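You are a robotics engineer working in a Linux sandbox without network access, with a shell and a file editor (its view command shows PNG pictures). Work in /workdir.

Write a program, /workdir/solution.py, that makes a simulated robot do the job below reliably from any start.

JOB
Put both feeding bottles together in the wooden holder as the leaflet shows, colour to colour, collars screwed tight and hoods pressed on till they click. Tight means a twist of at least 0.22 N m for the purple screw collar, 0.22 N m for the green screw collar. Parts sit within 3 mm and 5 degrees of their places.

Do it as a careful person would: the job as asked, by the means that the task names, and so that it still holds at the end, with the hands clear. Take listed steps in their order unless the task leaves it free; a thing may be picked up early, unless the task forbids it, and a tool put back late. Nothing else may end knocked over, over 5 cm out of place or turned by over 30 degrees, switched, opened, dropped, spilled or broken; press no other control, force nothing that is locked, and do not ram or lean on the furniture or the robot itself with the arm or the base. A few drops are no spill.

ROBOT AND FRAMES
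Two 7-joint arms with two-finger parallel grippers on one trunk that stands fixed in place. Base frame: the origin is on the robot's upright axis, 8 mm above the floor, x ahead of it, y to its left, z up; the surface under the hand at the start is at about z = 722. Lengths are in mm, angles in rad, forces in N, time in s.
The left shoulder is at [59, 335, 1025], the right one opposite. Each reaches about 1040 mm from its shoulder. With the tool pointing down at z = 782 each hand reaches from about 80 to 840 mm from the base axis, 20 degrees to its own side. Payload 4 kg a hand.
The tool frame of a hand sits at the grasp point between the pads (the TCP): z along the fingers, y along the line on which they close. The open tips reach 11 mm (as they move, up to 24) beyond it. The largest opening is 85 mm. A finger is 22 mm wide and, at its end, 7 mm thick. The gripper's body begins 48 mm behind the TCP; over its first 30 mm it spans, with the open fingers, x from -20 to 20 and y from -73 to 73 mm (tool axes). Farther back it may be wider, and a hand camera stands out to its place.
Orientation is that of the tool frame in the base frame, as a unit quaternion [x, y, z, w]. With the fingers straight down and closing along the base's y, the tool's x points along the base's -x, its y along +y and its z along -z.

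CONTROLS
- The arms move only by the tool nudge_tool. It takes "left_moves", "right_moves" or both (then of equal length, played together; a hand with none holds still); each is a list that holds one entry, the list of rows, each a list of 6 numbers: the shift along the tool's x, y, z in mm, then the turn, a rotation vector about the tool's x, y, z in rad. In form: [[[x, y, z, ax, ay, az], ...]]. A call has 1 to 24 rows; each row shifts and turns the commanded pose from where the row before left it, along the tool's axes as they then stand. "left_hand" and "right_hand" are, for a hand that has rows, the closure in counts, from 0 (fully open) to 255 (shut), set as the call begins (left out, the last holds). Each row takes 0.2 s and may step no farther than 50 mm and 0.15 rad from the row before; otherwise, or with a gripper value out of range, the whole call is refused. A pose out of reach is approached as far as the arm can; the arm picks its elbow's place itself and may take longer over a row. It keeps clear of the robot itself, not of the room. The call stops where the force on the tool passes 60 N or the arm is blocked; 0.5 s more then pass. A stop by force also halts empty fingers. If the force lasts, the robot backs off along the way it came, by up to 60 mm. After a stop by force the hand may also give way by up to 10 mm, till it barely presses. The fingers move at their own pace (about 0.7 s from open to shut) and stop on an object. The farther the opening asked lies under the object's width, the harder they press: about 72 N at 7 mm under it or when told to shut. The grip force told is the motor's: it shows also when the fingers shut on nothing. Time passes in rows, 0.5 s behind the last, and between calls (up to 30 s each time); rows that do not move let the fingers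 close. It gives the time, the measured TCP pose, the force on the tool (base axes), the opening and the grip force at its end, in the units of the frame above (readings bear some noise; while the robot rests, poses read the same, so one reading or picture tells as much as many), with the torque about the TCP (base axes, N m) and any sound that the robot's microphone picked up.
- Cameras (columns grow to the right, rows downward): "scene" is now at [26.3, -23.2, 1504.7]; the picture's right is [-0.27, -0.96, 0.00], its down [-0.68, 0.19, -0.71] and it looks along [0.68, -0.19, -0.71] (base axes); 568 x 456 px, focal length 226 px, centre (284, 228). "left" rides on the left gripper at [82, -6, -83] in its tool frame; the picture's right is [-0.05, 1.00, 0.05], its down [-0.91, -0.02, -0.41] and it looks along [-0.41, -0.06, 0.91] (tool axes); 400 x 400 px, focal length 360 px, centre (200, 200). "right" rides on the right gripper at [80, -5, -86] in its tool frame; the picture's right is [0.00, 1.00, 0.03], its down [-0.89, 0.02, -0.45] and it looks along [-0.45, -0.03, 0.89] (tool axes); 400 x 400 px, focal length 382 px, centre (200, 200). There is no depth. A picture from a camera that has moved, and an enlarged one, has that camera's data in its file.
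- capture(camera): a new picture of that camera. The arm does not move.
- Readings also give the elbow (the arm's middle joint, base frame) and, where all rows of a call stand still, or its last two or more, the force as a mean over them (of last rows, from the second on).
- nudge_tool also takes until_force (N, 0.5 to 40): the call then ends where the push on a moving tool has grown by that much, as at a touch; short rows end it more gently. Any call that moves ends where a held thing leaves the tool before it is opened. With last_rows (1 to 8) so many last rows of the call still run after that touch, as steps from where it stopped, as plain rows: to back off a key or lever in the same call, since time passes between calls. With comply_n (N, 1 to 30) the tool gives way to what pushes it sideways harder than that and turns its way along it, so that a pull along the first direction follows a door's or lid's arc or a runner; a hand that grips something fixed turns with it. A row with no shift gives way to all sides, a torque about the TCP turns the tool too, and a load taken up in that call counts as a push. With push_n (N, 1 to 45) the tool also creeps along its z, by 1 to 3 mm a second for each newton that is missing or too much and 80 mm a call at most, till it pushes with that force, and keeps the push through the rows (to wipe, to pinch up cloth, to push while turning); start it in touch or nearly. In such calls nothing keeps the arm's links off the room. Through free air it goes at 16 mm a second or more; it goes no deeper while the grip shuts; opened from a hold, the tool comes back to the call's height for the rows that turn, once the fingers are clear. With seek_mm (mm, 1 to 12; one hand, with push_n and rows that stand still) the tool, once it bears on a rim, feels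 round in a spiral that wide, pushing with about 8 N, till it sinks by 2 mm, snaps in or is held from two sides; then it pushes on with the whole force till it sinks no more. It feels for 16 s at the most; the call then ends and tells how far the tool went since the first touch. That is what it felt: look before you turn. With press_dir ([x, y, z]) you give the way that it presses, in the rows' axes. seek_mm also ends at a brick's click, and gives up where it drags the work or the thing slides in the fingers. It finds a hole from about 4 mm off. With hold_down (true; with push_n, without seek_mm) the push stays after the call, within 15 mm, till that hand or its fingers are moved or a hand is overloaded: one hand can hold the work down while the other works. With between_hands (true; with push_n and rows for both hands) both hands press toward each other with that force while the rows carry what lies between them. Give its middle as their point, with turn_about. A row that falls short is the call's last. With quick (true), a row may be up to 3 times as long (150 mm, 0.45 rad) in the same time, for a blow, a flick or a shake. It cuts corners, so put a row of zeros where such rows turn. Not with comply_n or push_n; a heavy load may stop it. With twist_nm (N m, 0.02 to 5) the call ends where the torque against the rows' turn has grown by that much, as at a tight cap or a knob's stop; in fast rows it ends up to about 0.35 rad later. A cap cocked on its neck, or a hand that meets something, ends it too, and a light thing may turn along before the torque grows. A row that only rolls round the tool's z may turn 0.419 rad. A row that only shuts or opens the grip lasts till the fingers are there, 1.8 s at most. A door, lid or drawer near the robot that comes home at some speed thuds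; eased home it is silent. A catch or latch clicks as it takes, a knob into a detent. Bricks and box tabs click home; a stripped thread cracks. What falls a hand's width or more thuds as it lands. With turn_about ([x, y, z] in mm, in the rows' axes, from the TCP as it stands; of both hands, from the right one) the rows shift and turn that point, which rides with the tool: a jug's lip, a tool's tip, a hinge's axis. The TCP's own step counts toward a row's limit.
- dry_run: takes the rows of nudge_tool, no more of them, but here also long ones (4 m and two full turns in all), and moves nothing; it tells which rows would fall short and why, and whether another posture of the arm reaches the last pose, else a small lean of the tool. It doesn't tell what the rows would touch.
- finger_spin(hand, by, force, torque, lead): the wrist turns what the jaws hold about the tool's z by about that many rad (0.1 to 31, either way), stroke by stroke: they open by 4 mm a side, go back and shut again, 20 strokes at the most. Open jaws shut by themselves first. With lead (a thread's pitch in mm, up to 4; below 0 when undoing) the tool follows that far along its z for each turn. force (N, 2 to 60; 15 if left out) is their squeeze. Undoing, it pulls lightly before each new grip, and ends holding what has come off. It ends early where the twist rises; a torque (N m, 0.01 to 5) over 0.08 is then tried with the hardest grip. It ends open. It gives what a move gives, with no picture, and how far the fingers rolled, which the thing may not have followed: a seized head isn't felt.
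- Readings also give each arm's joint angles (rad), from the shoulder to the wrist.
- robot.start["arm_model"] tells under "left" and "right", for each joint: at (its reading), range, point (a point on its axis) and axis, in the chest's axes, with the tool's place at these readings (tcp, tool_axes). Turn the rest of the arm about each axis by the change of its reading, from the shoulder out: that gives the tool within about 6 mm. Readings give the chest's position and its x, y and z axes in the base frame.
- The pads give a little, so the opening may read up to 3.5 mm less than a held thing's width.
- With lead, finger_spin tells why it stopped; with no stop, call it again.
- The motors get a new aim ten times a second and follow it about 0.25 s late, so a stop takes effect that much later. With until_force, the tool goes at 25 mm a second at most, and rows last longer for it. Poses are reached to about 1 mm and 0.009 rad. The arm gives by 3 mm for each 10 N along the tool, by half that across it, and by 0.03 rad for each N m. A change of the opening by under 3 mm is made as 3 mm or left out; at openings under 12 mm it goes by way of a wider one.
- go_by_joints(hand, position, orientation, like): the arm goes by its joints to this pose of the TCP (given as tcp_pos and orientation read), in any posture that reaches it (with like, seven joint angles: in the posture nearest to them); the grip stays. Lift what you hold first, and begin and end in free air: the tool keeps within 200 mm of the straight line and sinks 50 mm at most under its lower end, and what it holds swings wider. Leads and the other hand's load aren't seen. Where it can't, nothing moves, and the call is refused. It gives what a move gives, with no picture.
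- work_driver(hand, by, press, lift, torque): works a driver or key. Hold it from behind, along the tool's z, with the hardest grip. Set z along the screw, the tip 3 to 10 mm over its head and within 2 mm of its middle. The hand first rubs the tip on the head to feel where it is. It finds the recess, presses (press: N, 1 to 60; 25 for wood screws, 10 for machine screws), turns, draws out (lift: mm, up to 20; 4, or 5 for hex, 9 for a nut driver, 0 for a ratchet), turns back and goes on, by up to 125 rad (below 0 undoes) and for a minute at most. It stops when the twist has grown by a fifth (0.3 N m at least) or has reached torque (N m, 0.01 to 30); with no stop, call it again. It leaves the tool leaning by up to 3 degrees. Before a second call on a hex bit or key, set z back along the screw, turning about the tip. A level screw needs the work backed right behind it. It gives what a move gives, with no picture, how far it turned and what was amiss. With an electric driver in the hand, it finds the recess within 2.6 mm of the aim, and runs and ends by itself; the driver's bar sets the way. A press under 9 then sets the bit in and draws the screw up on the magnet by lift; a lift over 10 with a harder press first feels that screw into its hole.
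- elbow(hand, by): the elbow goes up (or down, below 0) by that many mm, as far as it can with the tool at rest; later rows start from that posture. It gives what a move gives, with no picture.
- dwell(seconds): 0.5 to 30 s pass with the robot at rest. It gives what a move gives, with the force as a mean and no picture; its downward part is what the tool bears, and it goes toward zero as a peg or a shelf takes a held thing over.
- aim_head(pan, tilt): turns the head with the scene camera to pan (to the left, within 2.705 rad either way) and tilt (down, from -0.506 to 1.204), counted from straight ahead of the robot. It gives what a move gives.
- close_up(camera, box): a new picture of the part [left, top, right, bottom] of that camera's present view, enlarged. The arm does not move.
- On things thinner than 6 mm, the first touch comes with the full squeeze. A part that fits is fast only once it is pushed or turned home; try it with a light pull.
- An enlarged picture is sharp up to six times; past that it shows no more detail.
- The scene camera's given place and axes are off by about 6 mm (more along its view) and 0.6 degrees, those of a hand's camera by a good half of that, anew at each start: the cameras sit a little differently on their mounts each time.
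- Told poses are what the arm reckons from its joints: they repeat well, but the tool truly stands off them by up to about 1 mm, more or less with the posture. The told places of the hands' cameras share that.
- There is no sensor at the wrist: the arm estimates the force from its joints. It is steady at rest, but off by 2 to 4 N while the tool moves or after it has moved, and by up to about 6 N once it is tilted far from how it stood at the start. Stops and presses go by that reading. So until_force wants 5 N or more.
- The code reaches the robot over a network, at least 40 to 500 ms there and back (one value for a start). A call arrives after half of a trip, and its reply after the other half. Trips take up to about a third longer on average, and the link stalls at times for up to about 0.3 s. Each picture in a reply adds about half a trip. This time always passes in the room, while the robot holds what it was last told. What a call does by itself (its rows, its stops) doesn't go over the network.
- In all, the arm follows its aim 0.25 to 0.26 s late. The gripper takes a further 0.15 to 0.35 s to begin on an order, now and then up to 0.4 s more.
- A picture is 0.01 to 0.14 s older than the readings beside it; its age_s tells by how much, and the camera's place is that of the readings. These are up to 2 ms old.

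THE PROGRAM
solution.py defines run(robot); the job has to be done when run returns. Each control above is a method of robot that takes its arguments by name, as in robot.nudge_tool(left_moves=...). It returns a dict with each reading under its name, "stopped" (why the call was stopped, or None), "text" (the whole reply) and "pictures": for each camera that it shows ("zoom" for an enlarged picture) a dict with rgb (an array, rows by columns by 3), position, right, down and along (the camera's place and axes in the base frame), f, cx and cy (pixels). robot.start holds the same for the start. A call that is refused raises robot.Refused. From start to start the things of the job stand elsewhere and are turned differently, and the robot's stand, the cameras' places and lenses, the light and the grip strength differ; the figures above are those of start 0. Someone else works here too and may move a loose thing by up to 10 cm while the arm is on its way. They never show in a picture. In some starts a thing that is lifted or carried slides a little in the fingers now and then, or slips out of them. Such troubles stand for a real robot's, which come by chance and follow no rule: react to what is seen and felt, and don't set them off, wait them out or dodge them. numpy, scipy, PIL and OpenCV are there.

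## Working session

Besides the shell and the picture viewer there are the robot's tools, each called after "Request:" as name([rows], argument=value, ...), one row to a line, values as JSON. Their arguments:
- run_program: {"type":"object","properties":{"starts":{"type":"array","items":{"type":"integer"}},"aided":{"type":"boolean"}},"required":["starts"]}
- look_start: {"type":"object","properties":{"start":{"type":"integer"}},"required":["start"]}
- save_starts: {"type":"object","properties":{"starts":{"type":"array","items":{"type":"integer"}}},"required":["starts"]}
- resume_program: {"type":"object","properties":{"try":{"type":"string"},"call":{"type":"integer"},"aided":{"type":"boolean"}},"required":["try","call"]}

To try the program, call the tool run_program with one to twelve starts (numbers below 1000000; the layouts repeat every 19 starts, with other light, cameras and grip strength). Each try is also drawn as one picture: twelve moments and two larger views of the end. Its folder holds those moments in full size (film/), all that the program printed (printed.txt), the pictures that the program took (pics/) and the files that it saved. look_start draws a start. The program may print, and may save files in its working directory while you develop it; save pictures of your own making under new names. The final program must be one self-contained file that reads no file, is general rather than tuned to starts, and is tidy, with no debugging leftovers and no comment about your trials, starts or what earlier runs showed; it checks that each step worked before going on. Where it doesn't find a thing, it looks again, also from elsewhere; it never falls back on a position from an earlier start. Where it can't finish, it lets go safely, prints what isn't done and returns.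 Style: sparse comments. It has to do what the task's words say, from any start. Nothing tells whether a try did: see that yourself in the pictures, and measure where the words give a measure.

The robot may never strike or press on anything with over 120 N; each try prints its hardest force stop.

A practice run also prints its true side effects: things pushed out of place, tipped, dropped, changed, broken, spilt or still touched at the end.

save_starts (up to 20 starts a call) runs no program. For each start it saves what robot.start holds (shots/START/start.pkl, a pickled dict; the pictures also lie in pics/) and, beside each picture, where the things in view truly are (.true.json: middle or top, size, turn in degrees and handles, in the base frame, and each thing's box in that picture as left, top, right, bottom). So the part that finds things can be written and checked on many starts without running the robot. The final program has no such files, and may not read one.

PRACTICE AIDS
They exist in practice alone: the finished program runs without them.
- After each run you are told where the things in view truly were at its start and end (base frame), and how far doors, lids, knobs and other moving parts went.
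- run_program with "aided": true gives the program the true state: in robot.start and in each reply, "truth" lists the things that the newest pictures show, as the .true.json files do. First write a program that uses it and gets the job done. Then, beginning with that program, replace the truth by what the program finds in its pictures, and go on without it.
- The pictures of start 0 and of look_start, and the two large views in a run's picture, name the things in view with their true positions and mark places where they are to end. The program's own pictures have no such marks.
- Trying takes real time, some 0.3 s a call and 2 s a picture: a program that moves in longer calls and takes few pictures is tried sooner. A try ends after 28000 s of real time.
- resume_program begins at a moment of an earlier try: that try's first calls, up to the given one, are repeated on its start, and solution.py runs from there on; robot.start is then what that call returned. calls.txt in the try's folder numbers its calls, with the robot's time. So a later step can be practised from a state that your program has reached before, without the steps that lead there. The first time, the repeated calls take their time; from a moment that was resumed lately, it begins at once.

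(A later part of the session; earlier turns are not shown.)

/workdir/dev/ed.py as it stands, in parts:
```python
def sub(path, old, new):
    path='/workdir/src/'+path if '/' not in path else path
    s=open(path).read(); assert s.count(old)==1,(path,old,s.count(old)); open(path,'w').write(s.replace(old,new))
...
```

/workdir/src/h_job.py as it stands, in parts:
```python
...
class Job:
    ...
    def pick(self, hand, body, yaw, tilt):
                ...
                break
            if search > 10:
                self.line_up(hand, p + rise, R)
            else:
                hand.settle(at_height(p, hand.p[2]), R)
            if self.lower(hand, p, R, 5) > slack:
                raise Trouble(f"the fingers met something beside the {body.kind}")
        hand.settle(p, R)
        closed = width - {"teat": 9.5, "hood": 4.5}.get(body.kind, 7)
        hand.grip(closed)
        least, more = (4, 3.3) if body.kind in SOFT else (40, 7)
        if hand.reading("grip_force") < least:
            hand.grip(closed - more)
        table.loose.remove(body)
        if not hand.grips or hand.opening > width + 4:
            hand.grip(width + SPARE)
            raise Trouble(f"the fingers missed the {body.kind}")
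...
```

```bash
cd /workdir && cat src/f_arm.py; cd dev; ./l2 051_start305 243 258; grep -h "pick.*teat" ../runs/05[01]*/log.txt ../runs/049*/log.txt | cut -c1-120 | head -50
```

```text
# ---------------------------------------------------------------- arms

LINKS = (420.8, 314.4, 309.5)
PAD = 11
PAD_BALLS = 12
# An arm that is held farther than this off its aim counts as blocked.
MOST_GIVE = 38


class Rig:
    """The robot with its latest readings."""

    def __init__(self, robot):
        self.robot, self.readings = robot, robot.start

    def call(self, control, **arguments):
        try:
            reply = getattr(self.robot, control)(**arguments)
        except self.robot.Refused as refusal:
            raise Refusal(f"{control} was refused: {refusal}") from None
        if "left_tcp_pos" in reply:
            self.readings = reply
        return reply


class Hand:
    """One arm. `held` is the body in its fingers, in the tool's frame."""

    def __init__(self, rig, name):
        self.rig, self.name, self.side = rig, name, SIDES[name]
        self.shoulder = np.array(rig.readings["chest position"]) + [60, 329 * self.side, 0]
        self.signs = np.array([-self.side, 1, self.side, 1, self.side, 1, self.side])
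        self.rest = self.shoulder + [270, 190 * self.side, 35], tool_axes(0.6 * self.side)
        view = View.of(rig.readings["pictures"][name])
        self.lens = View(view.rgb, (view.eye - self.p) @ self.R, view.axes @ self.R, view.f, view.centre)
        self.camera_error, self.table_tint = np.zeros(6), np.zeros(3)
        self.held = None

    def reading(self, what):
        return np.array(self.rig.readings[f"{self.name}_{what}"], float)

    @property
    def p(self):
        return self.reading("tcp_pos")

    @property
    def R(self):
        return Rotation.from_quat(self.reading("orientation")).as_matrix()

    @property
    def q(self):
        return self.reading("joint angles") * self.signs

    @property
    def opening(self):
        return float(self.reading("grip_width"))

    @property
    def grips(self):
        return self.reading("grip_force") > 0.7 and self.opening > 3

    @property
    def load(self):
        return self.held.carried(self.p, self.R)

    @property
    def load_tilt(self):
        return float(np.arctan2(self.held.axis[0], -self.held.axis[2]))

    def leaning_out(self, place, lean, yaw, tilt):
        """Tool axes that lean from the shoulder toward a place; the yaw counts from that direction."""
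        return turn(UP * heading(place - self.shoulder)) @ turn([0, -lean, 0]) @ tool_axes(yaw, tilt)

    def joints(self, p, R, like=np.zeros(7)):
        """The joint angles for a pose with the elbow up and the forearm rolled as in `like`, or None."""
        upper, fore, hand = LINKS
        wrist = p - R[:, 2] * hand - self.shoulder
        bend = (wrist @ wrist - upper ** 2 - fore ** 2) / (2 * upper * fore)
        if not -0.78 < bend < 0.93 or wrist[0] < 120:
            return None
        elbow = np.arccos(bend)
        lift = angle(wrist, UP) - np.arcsin(fore * np.sin(elbow) / length(wrist))
        M = (turn(UP * heading(wrist)) @ turn([0, lift + elbow, 0])).T @ R
        roll = like[4] + wrap(2 * (heading(M[:, 2]) - like[4])) / 2
        M = turn(-UP * roll) @ M
        q = np.array([heading(wrist), lift, 0, elbow, roll, np.arctan2(M[0, 2], M[2, 2]),
                      np.arctan2(-M[1, 0], -M[1, 1])])
        return q if abs(q[5]) < 1.95 and (abs(q[6]) < 2.85 or like.any()) else None

    def chain(self, q):
        """The shoulder, elbow, wrist and TCP at these joint angles, and the tool's axes."""
        points, R = [self.shoulder], np.eye(3)
        for k, link in enumerate(LINKS):
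            R = R @ turn(UP * q[2 * k]) @ turn([0, q[2 * k + 1], 0])
            points.append(points[-1] + R[:, 2] * link)
        return np.array(points), R @ turn(UP * (q[6] + np.pi))

    def balls(self, p, R, q, opening):
        """Balls (x, y, z, radius) that fill the finger pads, then the rest of the hand and the arm."""
        half, tip = opening / 2, tip_reach(opening)
        finger = np.array([(6, half + 4, tip - 5, 5.5), (5, half + 7, tip - 15, 8), (5, half + 7, tip - 29, 8),
                           (8, half + 10, tip - 44, 10), (7, half + 25, tip - 53, 11),
                           (7, half / 2 + 44, tip - 77, 12), (7, 62, tip - 101, 12), (0, 13, -71, 21)])
        fingers = (finger[:, None] * [[1, 1, 1, 1], [-1, 1, 1, 1], [1, -1, 1, 1], [-1, -1, 1, 1]]).reshape(-1, 4)
        camera = self.lens.eye - 17 * self.lens.axes[2]
        balls = np.vstack([fingers, [(*camera, 24), (-45, 0, -106, 28), (58, 20, -160, 32), (58, -20, -160, 32)],
                           [(0, 0, z, 45) for z in (-135, -190, -250)]])
        balls[:, :3] = p + balls[:, :3] @ R.T
        joints = self.chain(q)[0]
        arm = np.vstack([np.linspace(joints[0], joints[1], 7), np.linspace(joints[1], joints[2], 7)])
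        return np.vstack([balls, np.c_[arm, np.full(len(arm), 58)]])

    def present_balls(self):
        return self.balls(self.p, self.R, self.q, self.opening)

    def nudge(self, rows, **options):
        for first in range(0, len(rows), 24):
            moves = {f"{self.name}_moves": [np.array(rows[first:first + 24], float).tolist()]}
            reply = self.rig.call("nudge_tool", **moves, **options)
            if reply["stopped"]:
                break
        return reply

    def follow(self, poses, **options):
        path = [(self.p, self.R), *poses]
        return self.nudge([[*(b - a) @ A, *turn_of(A.T @ B)] for (a, A), (b, B) in zip(path, path[1:])], **options)

    def move(self, p, R=None, step=30.0, **options):
        """A straight move in rows of at most `step` mm."""
        p0, R0 = self.p, self.R
        w = np.zeros(3) if R is None else turn_of(R @ R0.T)
        n = int(max(length(p - p0) / step, length(w) / 0.12)) + 1
        return self.follow([(p0 + (p - p0) * k / n, turn(w * k / n) @ R0) for k in range(1, n + 1)], **options)

    def settle(self, p, R):
        """A straight move that is repeated till the tool is just there."""
        for _ in range(3):
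            if self.move(p, R)["stopped"]:
                raise Trouble(f"the {self.name} hand was stopped on its way")
            if length(self.p - p) < 0.5:
                break

    def swing_to(self, p, R, q):
        """Goes by the joints to a pose and a posture, in legs that are straight enough to be taken as they are."""
        def leg(place, axes, posture):
            reply = self.rig.call("go_by_joints", hand=self.name, position=place.tolist(),
                                  orientation=Rotation.from_matrix(axes).as_quat().tolist(),
                                  like=(posture * self.signs).tolist())
            if reply["stopped"] or length(self.p - place) > 15:
                raise Trouble(f"the {self.name} hand was stopped on its way: {reply['stopped']}")

        def legs(n):
            for between in np.linspace(self.q, q, n + 1)[1:-1]:
                joints, axes = self.chain(between)
                with contextlib.suppress(Refusal):
                    leg(joints[-1], axes, between)
            leg(p, R, q)

        arc = np.array([self.chain(between)[0][-1] for between in np.linspace(self.q, q, 12)])
        bulge = cdist(arc, np.linspace(arc[0], arc[-1], 30)).min(axis=1).max()
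        sag = arc[[0, -1], 2].min() - arc[:, 2].min()
        try:
            legs(int(np.sqrt(max(bulge / 150, sag / 30))) + 1)
        except Refusal:
            legs(5)

    def grip(self, opening):
        for _ in range(5):
            if not self.nudge([np.zeros(6)] * 3, **{f"{self.name}_hand": counts(opening)})["stopped"]:
                break

    def press(self, force):
        """Pushes straight down with a force, or till something snaps. Gives the way back and whether it did."""
        height, idle = self.p[2], self.reading("contact_force")[2]
        depth, push, stiffness, snapped = 0.0, 0.0, 2.6, False
        while push < force - 3 and not snapped:
            step = min((force - push) / stiffness, MOST_GIVE - max(idle, 0) - depth + height - self.p[2])
            if step < 1:
                break
            reply = self.move(self.p - UP * step, step=4)
            snapped = any(sound in str(reply.get("heard")) for sound in ("snap", "click"))
            if reply["stopped"]:
                return np.zeros(3), snapped
            gain = self.reading("contact_force")[2] - idle - push
            depth, push, stiffness = depth + step, push + gain, np.clip(gain / step, 1.4, 5)
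            if height - self.p[2] > 18:
                break
        return UP * depth, snapped

    def camera(self, p, R):
        lens = self.lens
        return View(lens.rgb, p + R @ lens.eye, lens.axes @ R.T, lens.f, lens.centre).corrected(self.camera_error)

    def screens(self, p, R):
        """What of the hand hides things from its camera."""
        return [Fingers(p, R, self.opening)] + ([self.held.carried(p, R)] if self.held else [])

    def look(self, body=None, margin=0.0):
        """A picture, enlarged to a body and a margin round it."""
        if body is None:
            picture = self.rig.call("capture", camera=self.name)["pictures"][self.name]
        else:
            view = self.camera(self.p, self.R)
            pixels = np.clip(view.project(body.surface), 0, view.size)
            side = np.ptp(pixels, axis=0).max() + 2 * margin / view.mm_per_pixel(body.middle)
            side = int(np.clip(side, view.size.min() / 6, view.size.min()))
            corner = np.clip((pixels.min(axis=0) + pixels.max(axis=0) - side) / 2, 0, view.size - side).astype(int)
            box = [*corner.tolist(), *(corner + side).tolist()]
            picture = self.rig.call("close_up", camera=self.name, box=box)["pictures"]["zoom"]
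        return View.of(picture).corrected(self.camera_error)
243 fit tube 0.85 p [642 -176 774] lean 0.004 E[0.57, 0.24, -1.29]), 0)
243 pick right teat/[748 -266 724]^0.00 3.93 0
249 fit teat 0.64 p [745 -266 723] lean 0.001 E[-1.1 , -0.67, -1.05]), 0)
252 lower -> short -0.2 off [-0.19 -0.21] F [-1.5 -1.5 -0.7]
253 fit teat 0.74 p [747 -265 723 ] lean 0.002 E[0.31, 0.15, -1.11]), 0)
257 grip -> right asked 16.6 got 18.5 F 14
258 put_on right green
243 t=423 pick right teat/[ 748.4 -266.6  724.1]^0.00 3.93 0
283 t=492 pick right teat/[499.7 282.6 724.1]^0.00 1.05 0.30
292 TROUBLE in pick the fingers met something beside the teat
304 t=522 pick right teat/[487.7 289.7 724.1]^0.00 1.05 0.30
414 t=677 pick right teat/[ 732.5 -528.   724.1]^0.00 6.02 0
202 t=391 pick right teat/[ 645.3 -506.7  729.9]^0.00 6.02 0
240 t=453 pick right teat/[ 691.  -279.9  729.9]^0.00 0.79 0.30
199 t=348 pick left teat/[714.  344.9 738.6]^0.00 0.00 0.30
239 t=403 pick left teat/[574.9 251.2 738.6]^0.00 6.02 0.15
289 t=596 pick right teat/[511.3  91.4 738.7]^0.00 0.79 0
328 t=656 pick right teat/[ 607.8 -297.   738.7]^0.00 1.31 0
206 t=391 pick right teat/[617.5 135.5 721.1]^0.00 0.79 0.15
246 t=451 pick right teat/[ 719.3 -240.7  721.1]^0.00 0.26 0
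208 t=390 pick left teat/[ 481.7 -205.1  728.7]^0.00 5.50 0.30
247 t=445 pick right teat/[ 537.9 -272.6  728.7]^0.00 5.50 0.15
252 TROUBLE in pick the teat is not where it was seen
262 t=468 pick left teat/[ 494.  -299.5  728.7]^0.00 5.24 0.30
214 t=360 pick right teat/[ 871.9 -347.9  729.8]^0.00 0.00 0.45
252 t=415 pick right teat/[475.1  71.3 729.8]^0.00 0.79 0
206 t=392 pick right teat/[ 543.9 -487.7  725.5]^0.00 6.02 0
248 t=461 pick right teat/[ 502.5 -329.4  725.5]^0.00 0.00 0
219 t=409 pick right teat/[497.8 -47.5 733.2]^0.00 0.52 0.15
260 t=470 pick right teat/[488.  251.5 733.2]^0.00 1.05 0.15
220 t=379 pick right teat/[ 641.8 -256.7  733. ]^0.00 4.97 0
258 t=438 pick left teat/[690.6  90.5 733. ]^0.00 6.02 0.15
287 t=494 pick right teat/[550.  106.3 735.8]^0.00 0.00 0
327 t=547 pick right teat/[ 500.3 -205.   735.8]^0.00 0.26 0
206 t=336 pick left teat/[767.7 114.5 730.7]^0.00 6.02 0.15
241 t=382 pick left teat/[582.  311.8 730.7]^0.00 0.00 0
246 TROUBLE in pick the teat is not where it was seen
256 t=400 pick left teat/[602.2 377.8 730.7]^0.00 0.00 0
200 t=362 pick right teat/[582.7  -1.1 723. ]^0.00 0.52 0
239 t=416 pick right teat/[691.   -5.2 723. ]^0.00 0.52 0.15
376 t=706 pick right teat/[ 748.8 -266.7  723.6]^0.00 3.93 0
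414 t=764 pick right teat/[500.  282.5 723.6]^0.00 1.05 0.30
251 t=440 pick right teat/[628.  -78.6 734.1]^0.00 0.52 0
289 t=488 pick right teat/[ 535.  -114.3  734.1]^0.00 0.52 0
208 t=405 pick right teat/[ 691.4 -279.1  729.8]^0.00 0.79 0.30
222 TROUBLE in pick the teat did not come up with the hand
240 t=458 pick right teat/[538.6 -18.9 729.8]^0.00 0.52 0
253 TROUBLE in pick the teat did not come up with the hand
268 t=503 pick right teat/[538.6 -19.5 729.8]^0.00 0.52 0
282 TROUBLE in pick the teat did not come up with the hand
301 t=589 pick right teat/[ 645.8 -506.5  729.8]^0.00 5.50 0.30
348 t=666 pick left teat/[605.3  -5.8 749.1]^1.88 -3.14 -1.90
362 TROUBLE in pick the teat did not come up with the hand
381 t=739 pick left teat/[569.1  -2.6 749.1]^1.88 0.00 1.90
393 TROUBLE in pick the teat did not come up with the hand
404 t=790 pick left teat/[583.8  45.3 749.1]^1.88 6.48 1.90
429 t=875 pick left teat/[544.  103.1 749.2]^1.88 6.28 1.20
```

```bash
cd /workdir/dev; ./l2 051_start305 292 416 | cut -c1-170; ls ../runs/051_start305/ | head -5; ls ../runs/051_start305/f0[34]*.png | xargs -n1 basename | tr '\n' ' '
```

```text
292 > right touch 4 [495, 277, 771] [-2.4, -1.9, 0.9]
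292 lower -> short 15.6 off [-0.18 1.23] F [-2.4 -1.9 0.9]
292 TROUBLE in pick the fingers met something beside the teat
304 ov -> teat/[487 289 724]^0.00:0.74 hood/purple[658 1. 724]^0.00:0.69 collar/purple[476 74.3 724]^0.00:0.72 hood/green[606 348 
304 pick right teat/[487 289 724]^0.00 1.05 0.30
308 fit teat 0.48 p [485 288 723] lean 0.027 E[-0.02, 0.62, -0.71]), 0)
312 > right touch 6 [483, 283, 792] [-1.3, -2.0, -0.7]
313 lower -> short 2.4 off [0.87 0.14] F [-0.7 -0.6 -0.5]
314 fit teat 0.45 p [486 288 723] lean 0.000 E[0.15, 0.12, -0.26]), 0)
318 grip -> right asked 16.6 got 21.3 F 30
319 put_on right green
326 fit insert 0.82 p [662 -269 841] lean 0.000 E[-0.56, 0.03, -0.28]), 0)
327 fit teat 0.59 p [638 -249 887] lean 0.094 E[0.07, -0.56, -5.22]), 1)
334 lower -> short 0.2 off [0.06 0.18] F [-1.7 -2. 0.2]
337 fit teat 0.54 p [660 -269 872] lean 0.094 E[3.01, -1.23, -1.07]), 16)
337 seated -> False
337 TROUBLE in put_on the teat is not in its seat
348 ov -> teat/[660 -269 872]^0.09:0.54 hood/purple[658 1.1 724]^0.00:0.68 collar/purple[476 74.5 724]^0.00:0.74 hood/green[606 34
350 fit teat 0.45 p [662 -270 853] lean 0.004 E[0.72, -0.34, 1. ]), 2)
350 ov -> hood/purple[658 1.1 724]^0.00:0.68 collar/purple[476 74.5 724]^0.00:0.74 hood/green[606 348 724]^0.00:0.67 collar/green[
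350 push_home green
352 fit teat 0.48 p [662 -270 853] lean 0.000 E[0.34, -0.46, 0.86]), 2)
357 > right touch 4 [662, -270, 900] [-0.6, -2.2, 2.0]
358 > right touch 5 [662, -270, 898] [-0.7, -3.3, 0.8]
359 > right touch 4 [662, -270, 898] [-2.5, -1.3, 0.9]
359 lower -> short 21.5 off [-0.04 0.46] F [-2.5 -1.3 0.9]
361 press -> ((40.4), False, ([668, -268 , 894 ]), ([-6.3, -0.6, 45.9]), 'tip 143')
362 > right stopped in row 6 (right hand): the held thing left the tool; the comma [664, -270, 932] [-0.2, -2.1, -1.6]
364 fit teat 0.49 p [663 -269 851] lean 0.019 E[0.42, -0.28, 0.49]), 0)
364 TROUBLE in push_home the teat does not go home
374 ov -> hood/purple[658 0.9 724]^0.00:0.67 collar/purple[476 74.4 724]^0.00:0.73 hood/green[606 348 724]^0.00:0.69 collar/green[
376 fit teat 0.48 p [662 -268 850] lean 0.013 E[-0.22, -0.18, -0.37]), 0)
376 ov -> hood/purple[658 0.9 724]^0.00:0.67 collar/purple[476 74.4 724]^0.00:0.73 hood/green[606 348 724]^0.00:0.69 collar/green[
376 push_home green
378 fit teat 0.45 p [662 -269 850] lean 0.000 E[-0.28, -0.15, -0.28]), 0)
383 > right touch 5 [663, -268, 898] [-2.2, 0.3, 0.0]
384 > right touch 4 [663, -268, 897] [0.3, -1.9, 1.3]
385 > right touch 4 [663, -268, 897] [-0.4, 0.4, -0.2]
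385 lower -> short 20.5 off [0.79 0.45] F [-0.4 0.4 -0.2]
387 press -> ((47.6), False, ([668, -271, 892]), ([-11.6, -4.9, 54.7]), 'tip 142')
389 > right thud [665, -271, 956] [0.2, -0.3, -0.9]
390 fit teat 0.79 p [662 -268 850 ] lean 0.015 E[-0.59, 0.45, -1.11]), 1)
390 TROUBLE in push_home the teat does not go home
400 ov -> teat/[732 -528 724]^0.00:0.80 hood/purple[657 0.9 724]^0.00:0.65 collar/purple[476 74.4 724]^0.00:0.74 hood/green[606 34
402 fit teat 0.81 p [662 -268 850] lean 0.015 E[-0.55, 0.18, -1.01]), 1)
402 ov -> teat/[732 -528 724]^0.00:0.80 hood/purple[657 0.9 724]^0.00:0.65 collar/purple[476 74.4 724]^0.00:0.74 hood/green[606 34
402 push_home green
404 fit teat 0.73 p [662 -268 850] lean 0.002 E[-0.54, 0.57, -0.59]), 1)
409 lower -> short 0.5 off [-0.85 -0.21] F [-0.7 0.8 0.4]
411 press -> ((14.6), False, ([664, -268, 876]), ([-4.7, -0.7, 16.2]), 'tip 125')
414 fit teat 0.76 p [661 -268 850 ] lean 0.009 E[-0.96, 0.23, -0.91]), 0)
414 pick right teat/[732 -528 724]^0.00 6.02 0
calls.txt
f0012.pkl
f0012_collar.png
f0014.pkl
f0014_collar.png
f0308_teat.png f0314_teat.png f0326_insert.png f0327_teat.png f0337_teat.png f0350_teat.png f0352_teat.png f0364_teat.png f0376_teat.png f0378_teat.png f0390_teat.png f0402_teat.png f0404_teat.png f0414_teat.png f0419_teat.png f0424_teat.png f0434_insert.png f0435_teat.png f0443_teat.png f0445_teat.png f0455_teat.png f0459_collar.png f0463_collar.png f0471_teat.png f0472_collar.png f0481_collar.png f0488_collar.png f0499_collar.png 
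```

```bash
cd /workdir && cat > /tmp/e.py <<'EOF'
from ed import *
sub('h_job', '{"teat": 9.5, "hood": 4.5}', '{"teat": 8 * body.scale, "hood": 4.5}')
EOF
cat dev/ed.py; cat dev/build.sh; cd dev && PYTHONPATH=. python3 /tmp/e.py; grep -n '"teat": 8' ../src/h_job.py
```

```text
def sub(path, old, new):
    path='/workdir/src/'+path if '/' not in path else path
    s=open(path).read(); assert s.count(old)==1,(path,old,s.count(old)); open(path,'w').write(s.replace(old,new))
def between(path, a, b, new):
    path='/workdir/src/'+path if '/' not in path else path
    s=open(path).read(); assert s.count(a)==1,(a,s.count(a)); i=s.index(a); j=s.index(b,i+1) if b else len(s); open(path,'w').write(s[:i]+new+s[j:])
#!/bin/bash
# no arg: dev/sol.py only; d: debug solution; c: clean solution
cd /workdir; cat src/[a-z]_*.py > dev/sol.py
[ "$1" = d ] && cat dev/sol.py dev/zdebug.py > solution.py
[ "$1" = c ] && cp dev/sol.py solution.py
python3 -m py_compile dev/sol.pyTraceback (most recent call last):
  File "/tmp/e.py", line 2, in <module>
    sub('h_job', '{"teat": 9.5, "hood": 4.5}', '{"teat": 8 * body.scale, "hood": 4.5}')
    ~~~^^^^^^^^^^^^^^^^^^^^^^^^^^^^^^^^^^^^^^^^^^^^^^^^^^^^^^^^^^^^^^^^^^^^^^^^^^^^^^^^
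  File "/workdir/dev/ed.py", line 3, in sub
    s=open(path).read(); assert s.count(old)==1,(path,old,s.count(old)); open(path,'w').write(s.replace(old,new))
      ~~~~^^^^^^
FileNotFoundError: [Errno 2] No such file or directory: '/workdir/src/h_job'
```

```bash
cd /workdir && cat src/a_base.py src/b_shapes.py src/c_fit.py | head -c 29000
```

```text
"""Assembles two feeding bottles in their wooden holder.

The head camera maps the table. Every part is a solid of revolution, so the hand
cameras measure it by fitting its outline: on the table, in the fingers and in its
seat. Lengths are in mm; shapes are nominal and share one scale that is measured.
"""
import contextlib
import copy
import itertools
from collections import Counter

import cv2
import numpy as np
from scipy import ndimage
from scipy.optimize import least_squares
from scipy.spatial.distance import cdist
from scipy.spatial.transform import Rotation

UP = np.array([0.0, 0.0, 1.0])
SIDES = {"left": 1, "right": -1}
COLOURS = ("purple", "green")


class Trouble(Exception):
    """A step did not work out."""


class Refusal(Trouble):
    """The robot would not carry out a call."""


# ---------------------------------------------------------------- geometry

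def unit(v):
    return v / (np.linalg.norm(v, axis=-1, keepdims=True) + 1e-12)


def length(v):
    return float(np.linalg.norm(v))


def turn(w):
    return cv2.Rodrigues(np.asarray(w, float))[0]


def turn_of(R):
    return Rotation.from_matrix(R).as_rotvec()


def wrap(a):
    return (a + np.pi) % (2 * np.pi) - np.pi


def heading(v):
    return float(np.arctan2(v[1], v[0]))


def level(a):
    return np.array([np.cos(a), np.sin(a), 0.0])


def angle(a, b):
    return float(np.arccos(np.clip(unit(a) @ unit(b), -1, 1)))


def swing(a, b):
    """The shortest rotation that takes direction a to direction b."""
    w = np.cross(a, b)
    if length(w) < 1e-9:
        w = np.cross(a, [0.6, 0.8, 0.01])
    return turn(unit(w) * angle(a, b))


def at_height(p, z):
    return np.array([p[0], p[1], z], float)


def dots(points):
    """Points as balls (x, y, z, radius) of no size."""
    return np.pad(np.atleast_2d(points), ((0, 0), (0, 1)))


def tool_axes(yaw, tilt=0.0):
    """Fingers down, camera on the side `yaw`, tips leaning to that side by `tilt`."""
    return turn(UP * yaw) @ turn([0, -tilt, 0]) @ np.diag([1.0, -1.0, -1.0])


def tip_reach(opening):
    """How far the finger tips stand beyond the TCP."""
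    return float(np.interp(opening, [0, 20, 35, 45, 55, 65, 75, 85], [24.3, 24.1, 23.0, 21.7, 20.0, 17.7, 14.8, 11.2]))


def counts(opening):
    widths, closures = [0, 8.8, 18.5, 35.1, 52.5, 68.4, 85.3], [255, 230, 200, 150, 100, 50, 0]
    return int(round(float(np.interp(opening, widths, closures))))


# ---------------------------------------------------------------- shapes

class Lathe:
    """A solid of revolution. Its (r, z) profile runs up the outside and down the inside."""

    def __init__(self, outer, inner=(), rings=(), paint=None):
        self.profile = np.array(list(outer) + list(inner), float)
        self.outer = np.array(outer, float)
        self.rings = rings
        self.radius, self.height = self.outer.max(axis=0)
        self.paint = np.array(paint or [*self.profile, outer[0]], float)
        self.solid = np.zeros((int(self.height * 8) + 3, int(self.radius * 8) + 3), np.uint8)
        cv2.fillPoly(self.solid, [np.round(self.profile * 8).astype(np.int32)], 1)
        self.solid = cv2.erode(self.solid, np.ones((3, 3), np.uint8)).astype(bool)
        self.solid[0] = False

    def hides(self, points, eye):
        """Which of the points (own frame) the solid hides from the eye."""
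        way = unit(eye - points)
        middle = np.sum((UP * self.height / 2 - points) * way, axis=1)
        span = np.hypot(self.radius, self.height / 2)
        first, last = np.maximum(middle - span, 0.4), np.maximum(middle + span, 0.5)
        steps = first[:, None] + (last - first)[:, None] * np.linspace(0, 1, 70) ** 1.5
        q = points[:, None] + way[:, None] * steps[..., None]
        r = np.minimum(np.hypot(q[..., 0], q[..., 1]) * 8 + 0.5, self.solid.shape[1] - 1).astype(int)
        z = np.clip(q[..., 2] * 8 + 0.5, 0, self.solid.shape[0] - 1).astype(int)
        return self.solid[z, r].any(axis=1)

    def edges(self, eye, gap):
        """Points and tangents of the outlines and creases that the eye (own frame) sees."""
        rho, azimuth = max(np.hypot(eye[0], eye[1]), 1e-3), heading(eye)
        corners = self.profile
        sides = np.roll(corners, -1, axis=0) - corners
        normals = unit(sides[:, ::-1] * [1, -1])
        found = []

        def circle(r, z, before, after):
            a = np.linspace(0, 2 * np.pi, max(8, int(2 * np.pi * r / gap)), endpoint=False)
            sight = np.stack([rho * np.cos(a) - r, np.full_like(a, eye[2] - z)], axis=1)
            f0, f1 = sight @ before > 0, sight @ after > 0
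            sharp = before @ after < 0.75 or before is after
            a = a[(f0 != f1) | (f0 & f1 & sharp)] + azimuth
            zero = np.zeros_like(a)
            found.append(np.stack([r * np.cos(a), r * np.sin(a), z + zero, -np.sin(a), np.cos(a), zero], axis=1))

        for i, ((r, z), side, normal) in enumerate(zip(corners, sides, normals)):
            if r > 0.5:
                circle(r, z, normals[i - 1], normal)
            if abs(normal[0]) < 1e-3 or max(r, r + side[0]) < 0.5:
                continue
            c = (r * normal[0] - normal[1] * (eye[2] - z)) / (normal[0] * rho)
            if abs(c) < 1:
                n = max(1, int(round(length(side) / gap)))
                rz = corners[i] + side * ((np.arange(n) + 0.5) / n)[:, None]
                for a in (azimuth + np.arccos(c), azimuth - np.arccos(c)):
                    lift = np.array([level(a), UP])
                    found.append(np.hstack([rz @ lift, np.tile(unit(side) @ lift, (n, 1))]))
        wall = np.array([1.0, 0.0])
        for r, z in self.rings:
            circle(r, z, wall, wall)
        found = np.vstack(found)
        found = found[~self.hides(found[:, :3], eye)]
        return found[:, :3], found[:, 3:]

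    def patches(self, painted=False):
        """Quadrilaterals that cover the surface, or its coloured part."""
        rz = self.paint if painted else np.vstack([self.profile, self.profile[0]])
        a = np.linspace(0, 2 * np.pi, 17)
        grid = np.stack([np.outer(rz[:, 0], np.cos(a)), np.outer(rz[:, 0], np.sin(a)),
                         np.outer(rz[:, 1], np.ones_like(a))], axis=-1)
        return np.stack([grid[:-1, :-1], grid[1:, :-1], grid[1:, 1:], grid[:-1, 1:]], axis=2).reshape(-1, 4, 3)

    def distance(self, q):
        """A rough distance of points (own frame) from the solid."""
        z = np.clip(q[..., 2], 0, self.height)
        widest = np.maximum.accumulate(self.outer[::-1, 0])[::-1]
        out = np.hypot(q[..., 0], q[..., 1]) - np.interp(z - 4, self.outer[:, 1], widest)
        over = np.maximum(q[..., 2] - self.height, -q[..., 2])
        return np.hypot(np.maximum(out, 0), np.maximum(over, 0)) + np.minimum(np.maximum(out, over), 0)


class Block:
    """A block with two round holes in its top, on its x axis."""

    def __init__(self, size, pitch, bore, floor):
        self.half = np.array(size[:2]) / 2
        self.height, self.pitch, self.bore, self.floor = size[2], pitch, bore, floor
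        self.radius, self.profile = length(self.half), np.array([[0, 0], [0, self.height]])
        self.top = np.array([[*(self.half * k), self.height] for k in ((1, 1), (-1, 1), (-1, -1), (1, -1))])

    def hides(self, points, eye):
        way = eye - points
        on_top = points + way * ((self.height - points[:, 2]) / way[:, 2])[:, None]
        q = points[:, None] + (on_top - points)[:, None] * np.linspace(0.1, 1, 8)[:, None]
        return (points[:, 2] < self.height - 0.1) & (abs(q[..., :2]) < self.half).all(axis=2).any(axis=1)

    def edges(self, eye, gap):
        points, tangents = [], []
        for a, b in zip(self.top, np.roll(self.top, -1, axis=0)):
            f = np.linspace(0.05, 0.95, int(length(b - a) / gap / 2))[:, None]
            points.append(a + (b - a) * f)
            tangents.append(unit(b - a) + 0 * f)
        a = np.linspace(0, 2 * np.pi, int(2 * np.pi * self.bore / gap), endpoint=False)
        for x in (-self.pitch, self.pitch):
            points.append(np.stack([x + self.bore * np.cos(a), self.bore * np.sin(a), self.height + 0 * a], axis=1))
            tangents.append(np.stack([-np.sin(a), np.cos(a), 0 * a], axis=1))
        return np.vstack(points), np.vstack(tangents)

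    def patches(self, painted=False):
        top, foot = self.top, self.top * [1, 1, 0]
        return np.array([top[::-1]] + [[top[i - 1], top[i], foot[i], foot[i - 1]] for i in range(4)])

    def distance(self, q):
        return box_distance(q, np.array([*-self.half, 0]), np.array([*self.half, self.height]))


def box_distance(q, low, high):
    d = np.maximum(low - q, q - high)
    return np.linalg.norm(np.maximum(d, 0), axis=-1) + np.minimum(d.max(axis=-1), 0)


SHAPES = {
    "holder": Block((190, 86, 36), pitch=51, bore=27.2, floor=10),
    "stand": Block((90, 60, 36), pitch=25, bore=5.7, floor=6),
    "bottle": Lathe([(0, 0), (23, 0), (26, 3), (26, 90), (17, 108), (17, 122)],
                    [(15.4, 122), (15.4, 108), (24.4, 2.5), (0, 2.5)],
                    rings=[(26, 70), (26, 86)], paint=[(26, 70), (26, 86)]),
    "insert": Lathe([(4.6, 0), (13.5, 0), (14.5, 1), (14.5, 8), (17.8, 8), (17.8, 10), (11.2, 10), (11.2, 19),
                     (10, 20)], [(6.2, 20), (4.6, 18.4)]),
    "tube": Lathe([(2, 0), (3.2, 0), (4.2, 2), (4.2, 90), (7.5, 90), (7.5, 99), (6.5, 100)], [(2, 100)]),
    "teat": Lathe([(12, 0), (17.8, 0), (17.8, 2.2), (13.9, 2.2), (13.8, 16), (11.3, 24), (5.5, 31), (4.3, 37),
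                   (5.5, 40.5), (4, 44), (0, 46)], [(0, 30), (10, 22)]),
    "collar": Lathe([(19.5, 0), (23.6, 0), (23.6, 12), (21.2, 12), (21.2, 18), (20.2, 19)],
                    [(14.2, 19), (14.2, 16.5), (19.5, 16.5)]),
    "hood": Lathe([(22, 0), (24, 0), (24, 37), (14, 52), (10, 53.6), (0, 54)], [(0, 52), (22, 36)],
                  rings=[(24, 4)]),
}


class Body:
    """A shape at a place: `p` is the middle of its foot, the columns of `R` are its axes."""

    def __init__(self, kind, p, scale, R=None, colour=None, squash=1.0):
        self.kind, self.colour, self.scale, self.squash = kind, colour, scale, squash
        self.shape = SHAPES[kind]
        self.p = np.array(p, float)
        self.R = np.eye(3) if R is None else R
        self.stretch = scale * np.array([1, squash, 1])
        self.score = self.evidence = 0.0

    @property
    def sort(self):
        return self.kind, self.colour

    @property
    def axis(self):
        return self.R[:, 2]

    @property
    def lean(self):
        return angle(self.axis, UP)

    @property
    def middle(self):
        return self.at(self.shape.height / 2)

    @property
    def top(self):
        return self.at(self.shape.height)

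    @property
    def span(self):
        """The radius of a ball round the middle that holds the body."""
        return self.scale * np.hypot(self.shape.radius, self.shape.height / 2)

    @property
    def surface(self):
        return self.world(self.shape.patches()).reshape(-1, 3)

    @property
    def bottom(self):
        r, z = self.shape.profile.T * self.scale
        return self.p[2] + (z * self.axis[2] - r * length(self.axis[:2])).min()

    def at(self, height):
        return self.p + self.axis * height * self.scale

    def local(self, points):
        return (points - self.p) @ self.R / self.stretch

    def world(self, points):
        return (points * self.stretch) @ self.R.T + self.p

    def posed(self, p, R=None):
        return Body(self.kind, p, self.scale, self.R if R is None else R, self.colour, self.squash)

    def turned(self, R, pivot):
        return self.posed(pivot + R @ (self.p - pivot), R @ self.R)

    def resting(self, z):
        """This body, raised or lowered till it touches the level z."""
        return self.posed(self.p + UP * (z - self.bottom))

    def carried(self, p, R):
        """This body, given in a frame at (p, R), in the base frame."""
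        return self.posed(p + R @ self.p, R @ self.R)

    def seen_from(self, p, R):
        return self.posed(R.T @ (self.p - p), R.T @ self.R)

    def hides(self, points, eye):
        way = unit(eye - points)
        near = np.linalg.norm(np.cross(self.middle - points, way), axis=1) < self.span
        near[near] = self.shape.hides(self.local(points[near]), self.local(eye))
        return near

    def distance(self, points):
        return self.shape.distance(self.local(points)) * self.scale

    def edges(self, eye, gap):
        points, tangents = self.shape.edges(self.local(eye), gap)
        return self.world(points), unit(tangents * self.stretch) @ self.R.T

    def hole(self, sign):
        """The middle of the floor of one of a block's holes."""
        return self.world(np.array([sign * self.shape.pitch, 0, self.shape.floor]))


class Fingers:
    """The finger pads and their links, as far as they show in a hand camera."""

    def __init__(self, p, R, opening):
        self.p, self.R, self.half, self.tip = p, R, opening / 2, tip_reach(opening)

    def hides(self, points, eye):
        q, e = (points - self.p) @ self.R, (eye - self.p) @ self.R
        hidden = np.zeros(len(q), bool)
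        boxes = [([-12, self.half - 0.8, -60], [12, self.half + 9, self.tip + 1]),
                 ([-9, self.half + 7, -60], [9, self.half + 17, self.tip - 5]),
                 ([-20, self.half - 3, -90], [20, self.half + 34, self.tip - 37])]
        for (low, high), side in itertools.product(boxes, (1, -1)):
            a = q * [1, side, 1]
            way = e * [1, side, 1] - a + 1e-9
            t0, t1 = (low - a) / way, (high - a) / way
            hidden |= np.maximum(np.minimum(t0, t1).max(axis=1), 0) < np.maximum(t0, t1).min(axis=1)
        return hidden


# ---------------------------------------------------------------- fitting outlines

class View:
    """A picture with its camera: `eye` is its place, the rows of `axes` its right, down and along."""

    def __init__(self, rgb, eye, axes, f, centre):
        self.rgb, self.eye, self.axes, self.f = rgb, eye, axes, f
        self.centre = np.array(centre, float)
        self.size = np.array(rgb.shape[1::-1])
        self._slopes = None

    @classmethod
    def of(cls, picture):
        u, _, vt = np.linalg.svd([picture["right"], picture["down"], picture["along"]])
        centre = picture["cx"] - 0.5, picture["cy"] - 0.5
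        return cls(np.asarray(picture["rgb"]), np.array(picture["position"], float), u @ vt, picture["f"], centre)

    def corrected(self, error):
        """The view with its camera shifted and turned, along and about its own axes."""
        return View(self.rgb, self.eye + error[:3] @ self.axes, turn(error[3:]).T @ self.axes, self.f, self.centre)

    def project(self, points):
        q = (points - self.eye) @ self.axes.T
        return q[..., :2] / np.maximum(q[..., 2:], 1.0) * self.f + self.centre

    def on_plane(self, pixels, z):
        flat = (np.asarray(pixels, float) - self.centre) / self.f
        ray = np.concatenate([flat, np.ones_like(flat[..., :1])], axis=-1) @ self.axes
        return self.eye + ray * (z - self.eye[2]) / np.minimum(ray[..., 2:], -0.02)

    def mm_per_pixel(self, point):
        return max((point - self.eye) @ self.axes[2], 1.0) / self.f

    def shows(self, pixels, margin=3):
        return ((pixels >= margin) & (pixels < self.size - 1 - margin)).all(axis=-1)

    def shrunk(self, factor):
        if factor > 0.9:
            return self
        rgb = cv2.resize(self.rgb, None, fx=factor, fy=factor, interpolation=cv2.INTER_AREA)
        return View(rgb, self.eye, self.axes, self.f * factor, (self.centre + 0.5) * factor - 0.5)

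    def cropped(self, pixel, half):
        low = np.clip(pixel - half, 0, self.size - 8).astype(int)
        high = np.clip(pixel + half, low + 8, self.size).astype(int)
        return View(self.rgb[low[1]:high[1], low[0]:high[0]], self.eye, self.axes, self.f, self.centre - low)

    def contrast(self, pixels, normals):
        """Edge strength across the normals at the pixels (n, m, 2), in units of the grain."""
        if self._slopes is None:
            image = cv2.GaussianBlur(np.log(self.rgb.astype(np.float32) + 25), (0, 0), 0.9)
            grey = image.mean(axis=2, keepdims=True)
            image = grey + 1.8 * (image - grey)
            dx, dy = cv2.Scharr(image, -1, 1, 0) / 32, cv2.Scharr(image, -1, 0, 1) / 32
            grain = np.clip(np.percentile(np.sqrt((dx * dx + dy * dy).sum(axis=2)), 35), 0.005, 0.012)
            self._slopes = dx / grain, dy / grain
        where = np.ascontiguousarray(pixels, np.float32)
        dx, dy = (cv2.remap(d, where, None, cv2.INTER_LINEAR) for d in self._slopes)
        nx, ny = (normals[:, None, None, k].astype(np.float32) for k in (0, 1))
        across, along = dx * nx + dy * ny, dy * nx - dx * ny
        across, along = (np.sqrt(np.einsum("ijk,ijk->ij", d, d)) for d in (across, along))
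        return np.maximum(across - 1.3 * along, 0)

    def mask(self, body, painted=False):
        mask = np.zeros(self.size[::-1], np.uint8)
        quads = body.world(body.shape.patches(painted))
        facing = np.cross(quads[:, 3] - quads[:, 1], quads[:, 2] - quads[:, 0])
        quads = quads[np.sum(facing * (self.eye - quads[:, 0]), axis=1) > 0]
        for quad in np.round(np.clip(self.project(quads), -4000, 4000) * 4).astype(np.int32):
            cv2.fillConvexPoly(mask, quad, 1, shift=2)
        return mask > 0


def image_normals(view, points, tangents):
    return unit(view.project(points + tangents * 0.1) - view.project(points))[:, ::-1] * [1, -1]


def outline(view, body, screens=(), spacing=4.0):
    """A body's visible edges: points in space, their pixels and their normals in the picture."""
    gap = np.clip(spacing * view.mm_per_pixel(body.middle), 0.9, 5.0)
    points, tangents = body.edges(view.eye, gap)
    keep = view.shows(view.project(points))
    for screen in screens:
        keep &= ~screen.hides(points, view.eye)
    points, tangents = points[keep], tangents[keep]
    return points, view.project(points), image_normals(view, points, tangents)


def share_shown(view, body, screens):
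    points = body.edges(view.eye, 5.0)[0]
    seen = view.shows(view.project(points), 10)
    for screen in screens:
        seen &= ~screen.hides(points, view.eye)
    return seen.sum() / max(len(seen), 1)


def nearest_edges(view, pixels, normals, reach):
    """For each pixel, the offset along its normal of the likeliest edge, and how clear that is (0 to 1)."""
    offsets = np.arange(-np.ceil(reach) - 0.5, np.ceil(reach) + 0.6, 0.5)
    c = view.contrast(pixels[:, None] + normals[:, None] * offsets[:, None], normals)
    before, here, after = c[:, :-2], c[:, 1:-1], c[:, 2:]
    clear = here ** 2 / (here ** 2 + 6) * ((here >= before) & (here > after))
    k = np.argmax(clear * here ** 0.15 * np.exp(-(offsets[1:-1] / reach) ** 2), axis=1)
    a, b, d, clear = (v[np.arange(len(k)), k] for v in (before, here, after, clear))
    return offsets[k + 1] + 0.25 * np.clip((a - d) / (a - 2 * b + d - 1e-6), -1, 1), clear


def slide(view, body, screens, reach, rank):
    """The shift in pixels, up to `reach` mm, that lays an outline best (rank 0) or next best on the picture's edges."""
    small = view.shrunk(view.mm_per_pixel(body.middle) / max(0.3, reach / 26))
    _, pixels, normals = outline(small, body, screens, 3.0)
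    if len(pixels) < 10:
        return np.zeros(2)
    n = int(np.ceil(reach / small.mm_per_pixel(body.middle)))
    shifts = np.mgrid[-n:n + 1, -n:n + 1].reshape(2, -1).T
    shifts = shifts[np.hypot(*shifts.T) <= n]
    skip = len(pixels) // 160 + 1
    c = small.contrast(pixels[::skip, None] + shifts, normals[::skip])
    score = (c / (c + 5)).mean(axis=0) * (1 - 0.1 * (np.hypot(*shifts.T) / n) ** 2)
    for _ in range(rank):
        score[np.hypot(*(shifts - shifts[np.argmax(score)]).T) < 3.5] = 0
    return shifts[np.argmax(score)] * view.f / small.f


def freedom(shift, tilt=(0, 0, 0), R=np.eye(3)):
    """How far a fit may move a body: expected errors along and about the columns of R."""
    return np.kron(np.eye(2), R) * np.array([*shift, *tilt], float)


def along_sight(view, body, floor):
    """The shift along the line of sight that brings a body to within a millimetre of resting on a level."""
    sight, off = body.middle - view.eye, floor - body.bottom
    return sight * (off - np.clip(off, -1, 1)) / min(sight[2], -0.5 * length(sight))


def clearest(bodies):
    return max(bodies, key=lambda body: body.score)


def fit(view, guess, free, screens=(), search=0.0, reach=2.0, pivot=None, rank=0):
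    """The body near `guess` whose outline matches the picture; its score is the share that does."""
    pivot = guess.middle if pivot is None else pivot

    def posed(x):
        d = free @ x
        R = turn(d[3:])
        return guess.posed(pivot + d[:3] + R @ (guess.p - pivot), R @ guess.R)

    def flow(points, x):
        arm = points - pivot - (free @ x)[:3]
        moves = free[:3].T[:, None] + np.cross(free[3:].T[:, None], arm)
        return (view.project(points + moves * 1e-3) - view.project(points)) * 1e3

    x = np.zeros(6)
    if search:
        J = flow(guess.middle[None], x)[:, 0].T
        x = J.T @ np.linalg.solve(J @ J.T + 0.01 * np.eye(2), slide(view, guess, screens, search, rank))
    fine = view.mm_per_pixel(guess.middle)
    tolerance = max(0.22, 0.9 * fine)
    for span in np.geomspace(max(reach, 2.5 * fine, search / 16), 2 * tolerance, 6):
        points, pixels, normals = outline(view, posed(x), screens)
        if len(points) < 12:
            return posed(x)
        offset, clear = nearest_edges(view, pixels, normals, span / fine)
        J = (flow(points, x) * normals).sum(axis=2).T * fine
        step = np.zeros(6)
        for spread in (span, span / 2, span / 3):
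            w = clear / (1 + ((offset * fine - J @ step) / spread) ** 2) ** 2
            w *= min(1, 60 / len(w)) / tolerance ** 2
            step = np.linalg.solve((J.T * w) @ J + np.eye(6), (J.T * w) @ offset * fine - x)
        x = x + step
    body, matched = posed(x), clear * np.exp(-0.5 * ((offset * fine - J @ step) / tolerance) ** 2)
    crowding = (cdist(pixels, pixels) < 1.5 / fine).sum(axis=1)
    body.score, body.evidence = float(matched.mean()), float(np.sum((matched - 0.35) / crowding))
    return body


def fit_held(view, guess, fingers):
    """Fits a body that may have slid or swung between the pads, trying poses at random till one is clear."""
    R, dice = fingers.R, np.random.default_rng(0)
    pivot, free = fingers.p + R[:, 2] * (fingers.tip - 7), freedom((2, 0.8, 2), (0.015, 0.05, 0), R)
    best = fit(view, guess, free, [fingers], reach=1.5, pivot=pivot)
    for k, enough in enumerate(np.linspace(0.62, 0.5, 500)):
        if best.score > enough:
            break
        start, spread = (guess, min(1, k / 60)) if k % 2 else (best, 0.5)
        *shift, tilt = dice.normal(size=4) * [7, 1.5, 7, 0.35] * spread * dice.uniform(0.3, 1)
        trial = start.posed(start.p + R @ shift).turned(turn(R[:, 1] * tilt), pivot)
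        trial = fit(view, trial, 1.5 * free, [fingers], 5 * (k % 3 == 0), 3, pivot)
        best = max(best, trial, key=lambda body: body.score - 0.008 * min(10, length(body.p - guess.p)))
    # A tube's head alone matches just as well with the shaft swung out of sight behind it.
    for tilts in [np.linspace(-0.4, 0.4, 17), np.linspace(-0.06, 0.06, 7)] * (best.kind == "tube"):
        swung = [best.turned(turn(R[:, 1] * tilt), best.top) for tilt in tilts]
        swung = [fit(view, trial, free, [fingers], reach=0.6, pivot=pivot) for trial in swung]
        best = max(best, *swung, key=lambda body: body.evidence)
    return best
```

```bash
cd /workdir && sed -i "s/'h_job'/'h_job.py'/" /tmp/e.py && cd dev && PYTHONPATH=. python3 /tmp/e.py && ./build.sh c && cd .. && grep -n '"teat": 8' solution.py; wc -l solution.py; grep -n "open(\|pickle\|truth\|imwrite\|print(" solution.py; python3 -m pyflakes solution.py 2>/dev/null | head; awk 'length>120' solution.py | wc -l; rm -rf src_052; cp -r src src_052
```

```text
1769:        closed = width - {"teat": 8 * body.scale, "hood": 4.5}.get(body.kind, 7)
2156 solution.py
2143:        print("Not done: " + ", ".join(left) if left else "Both bottles are put together.")
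2150:        print(f"While {name}: {trouble}")
0
```

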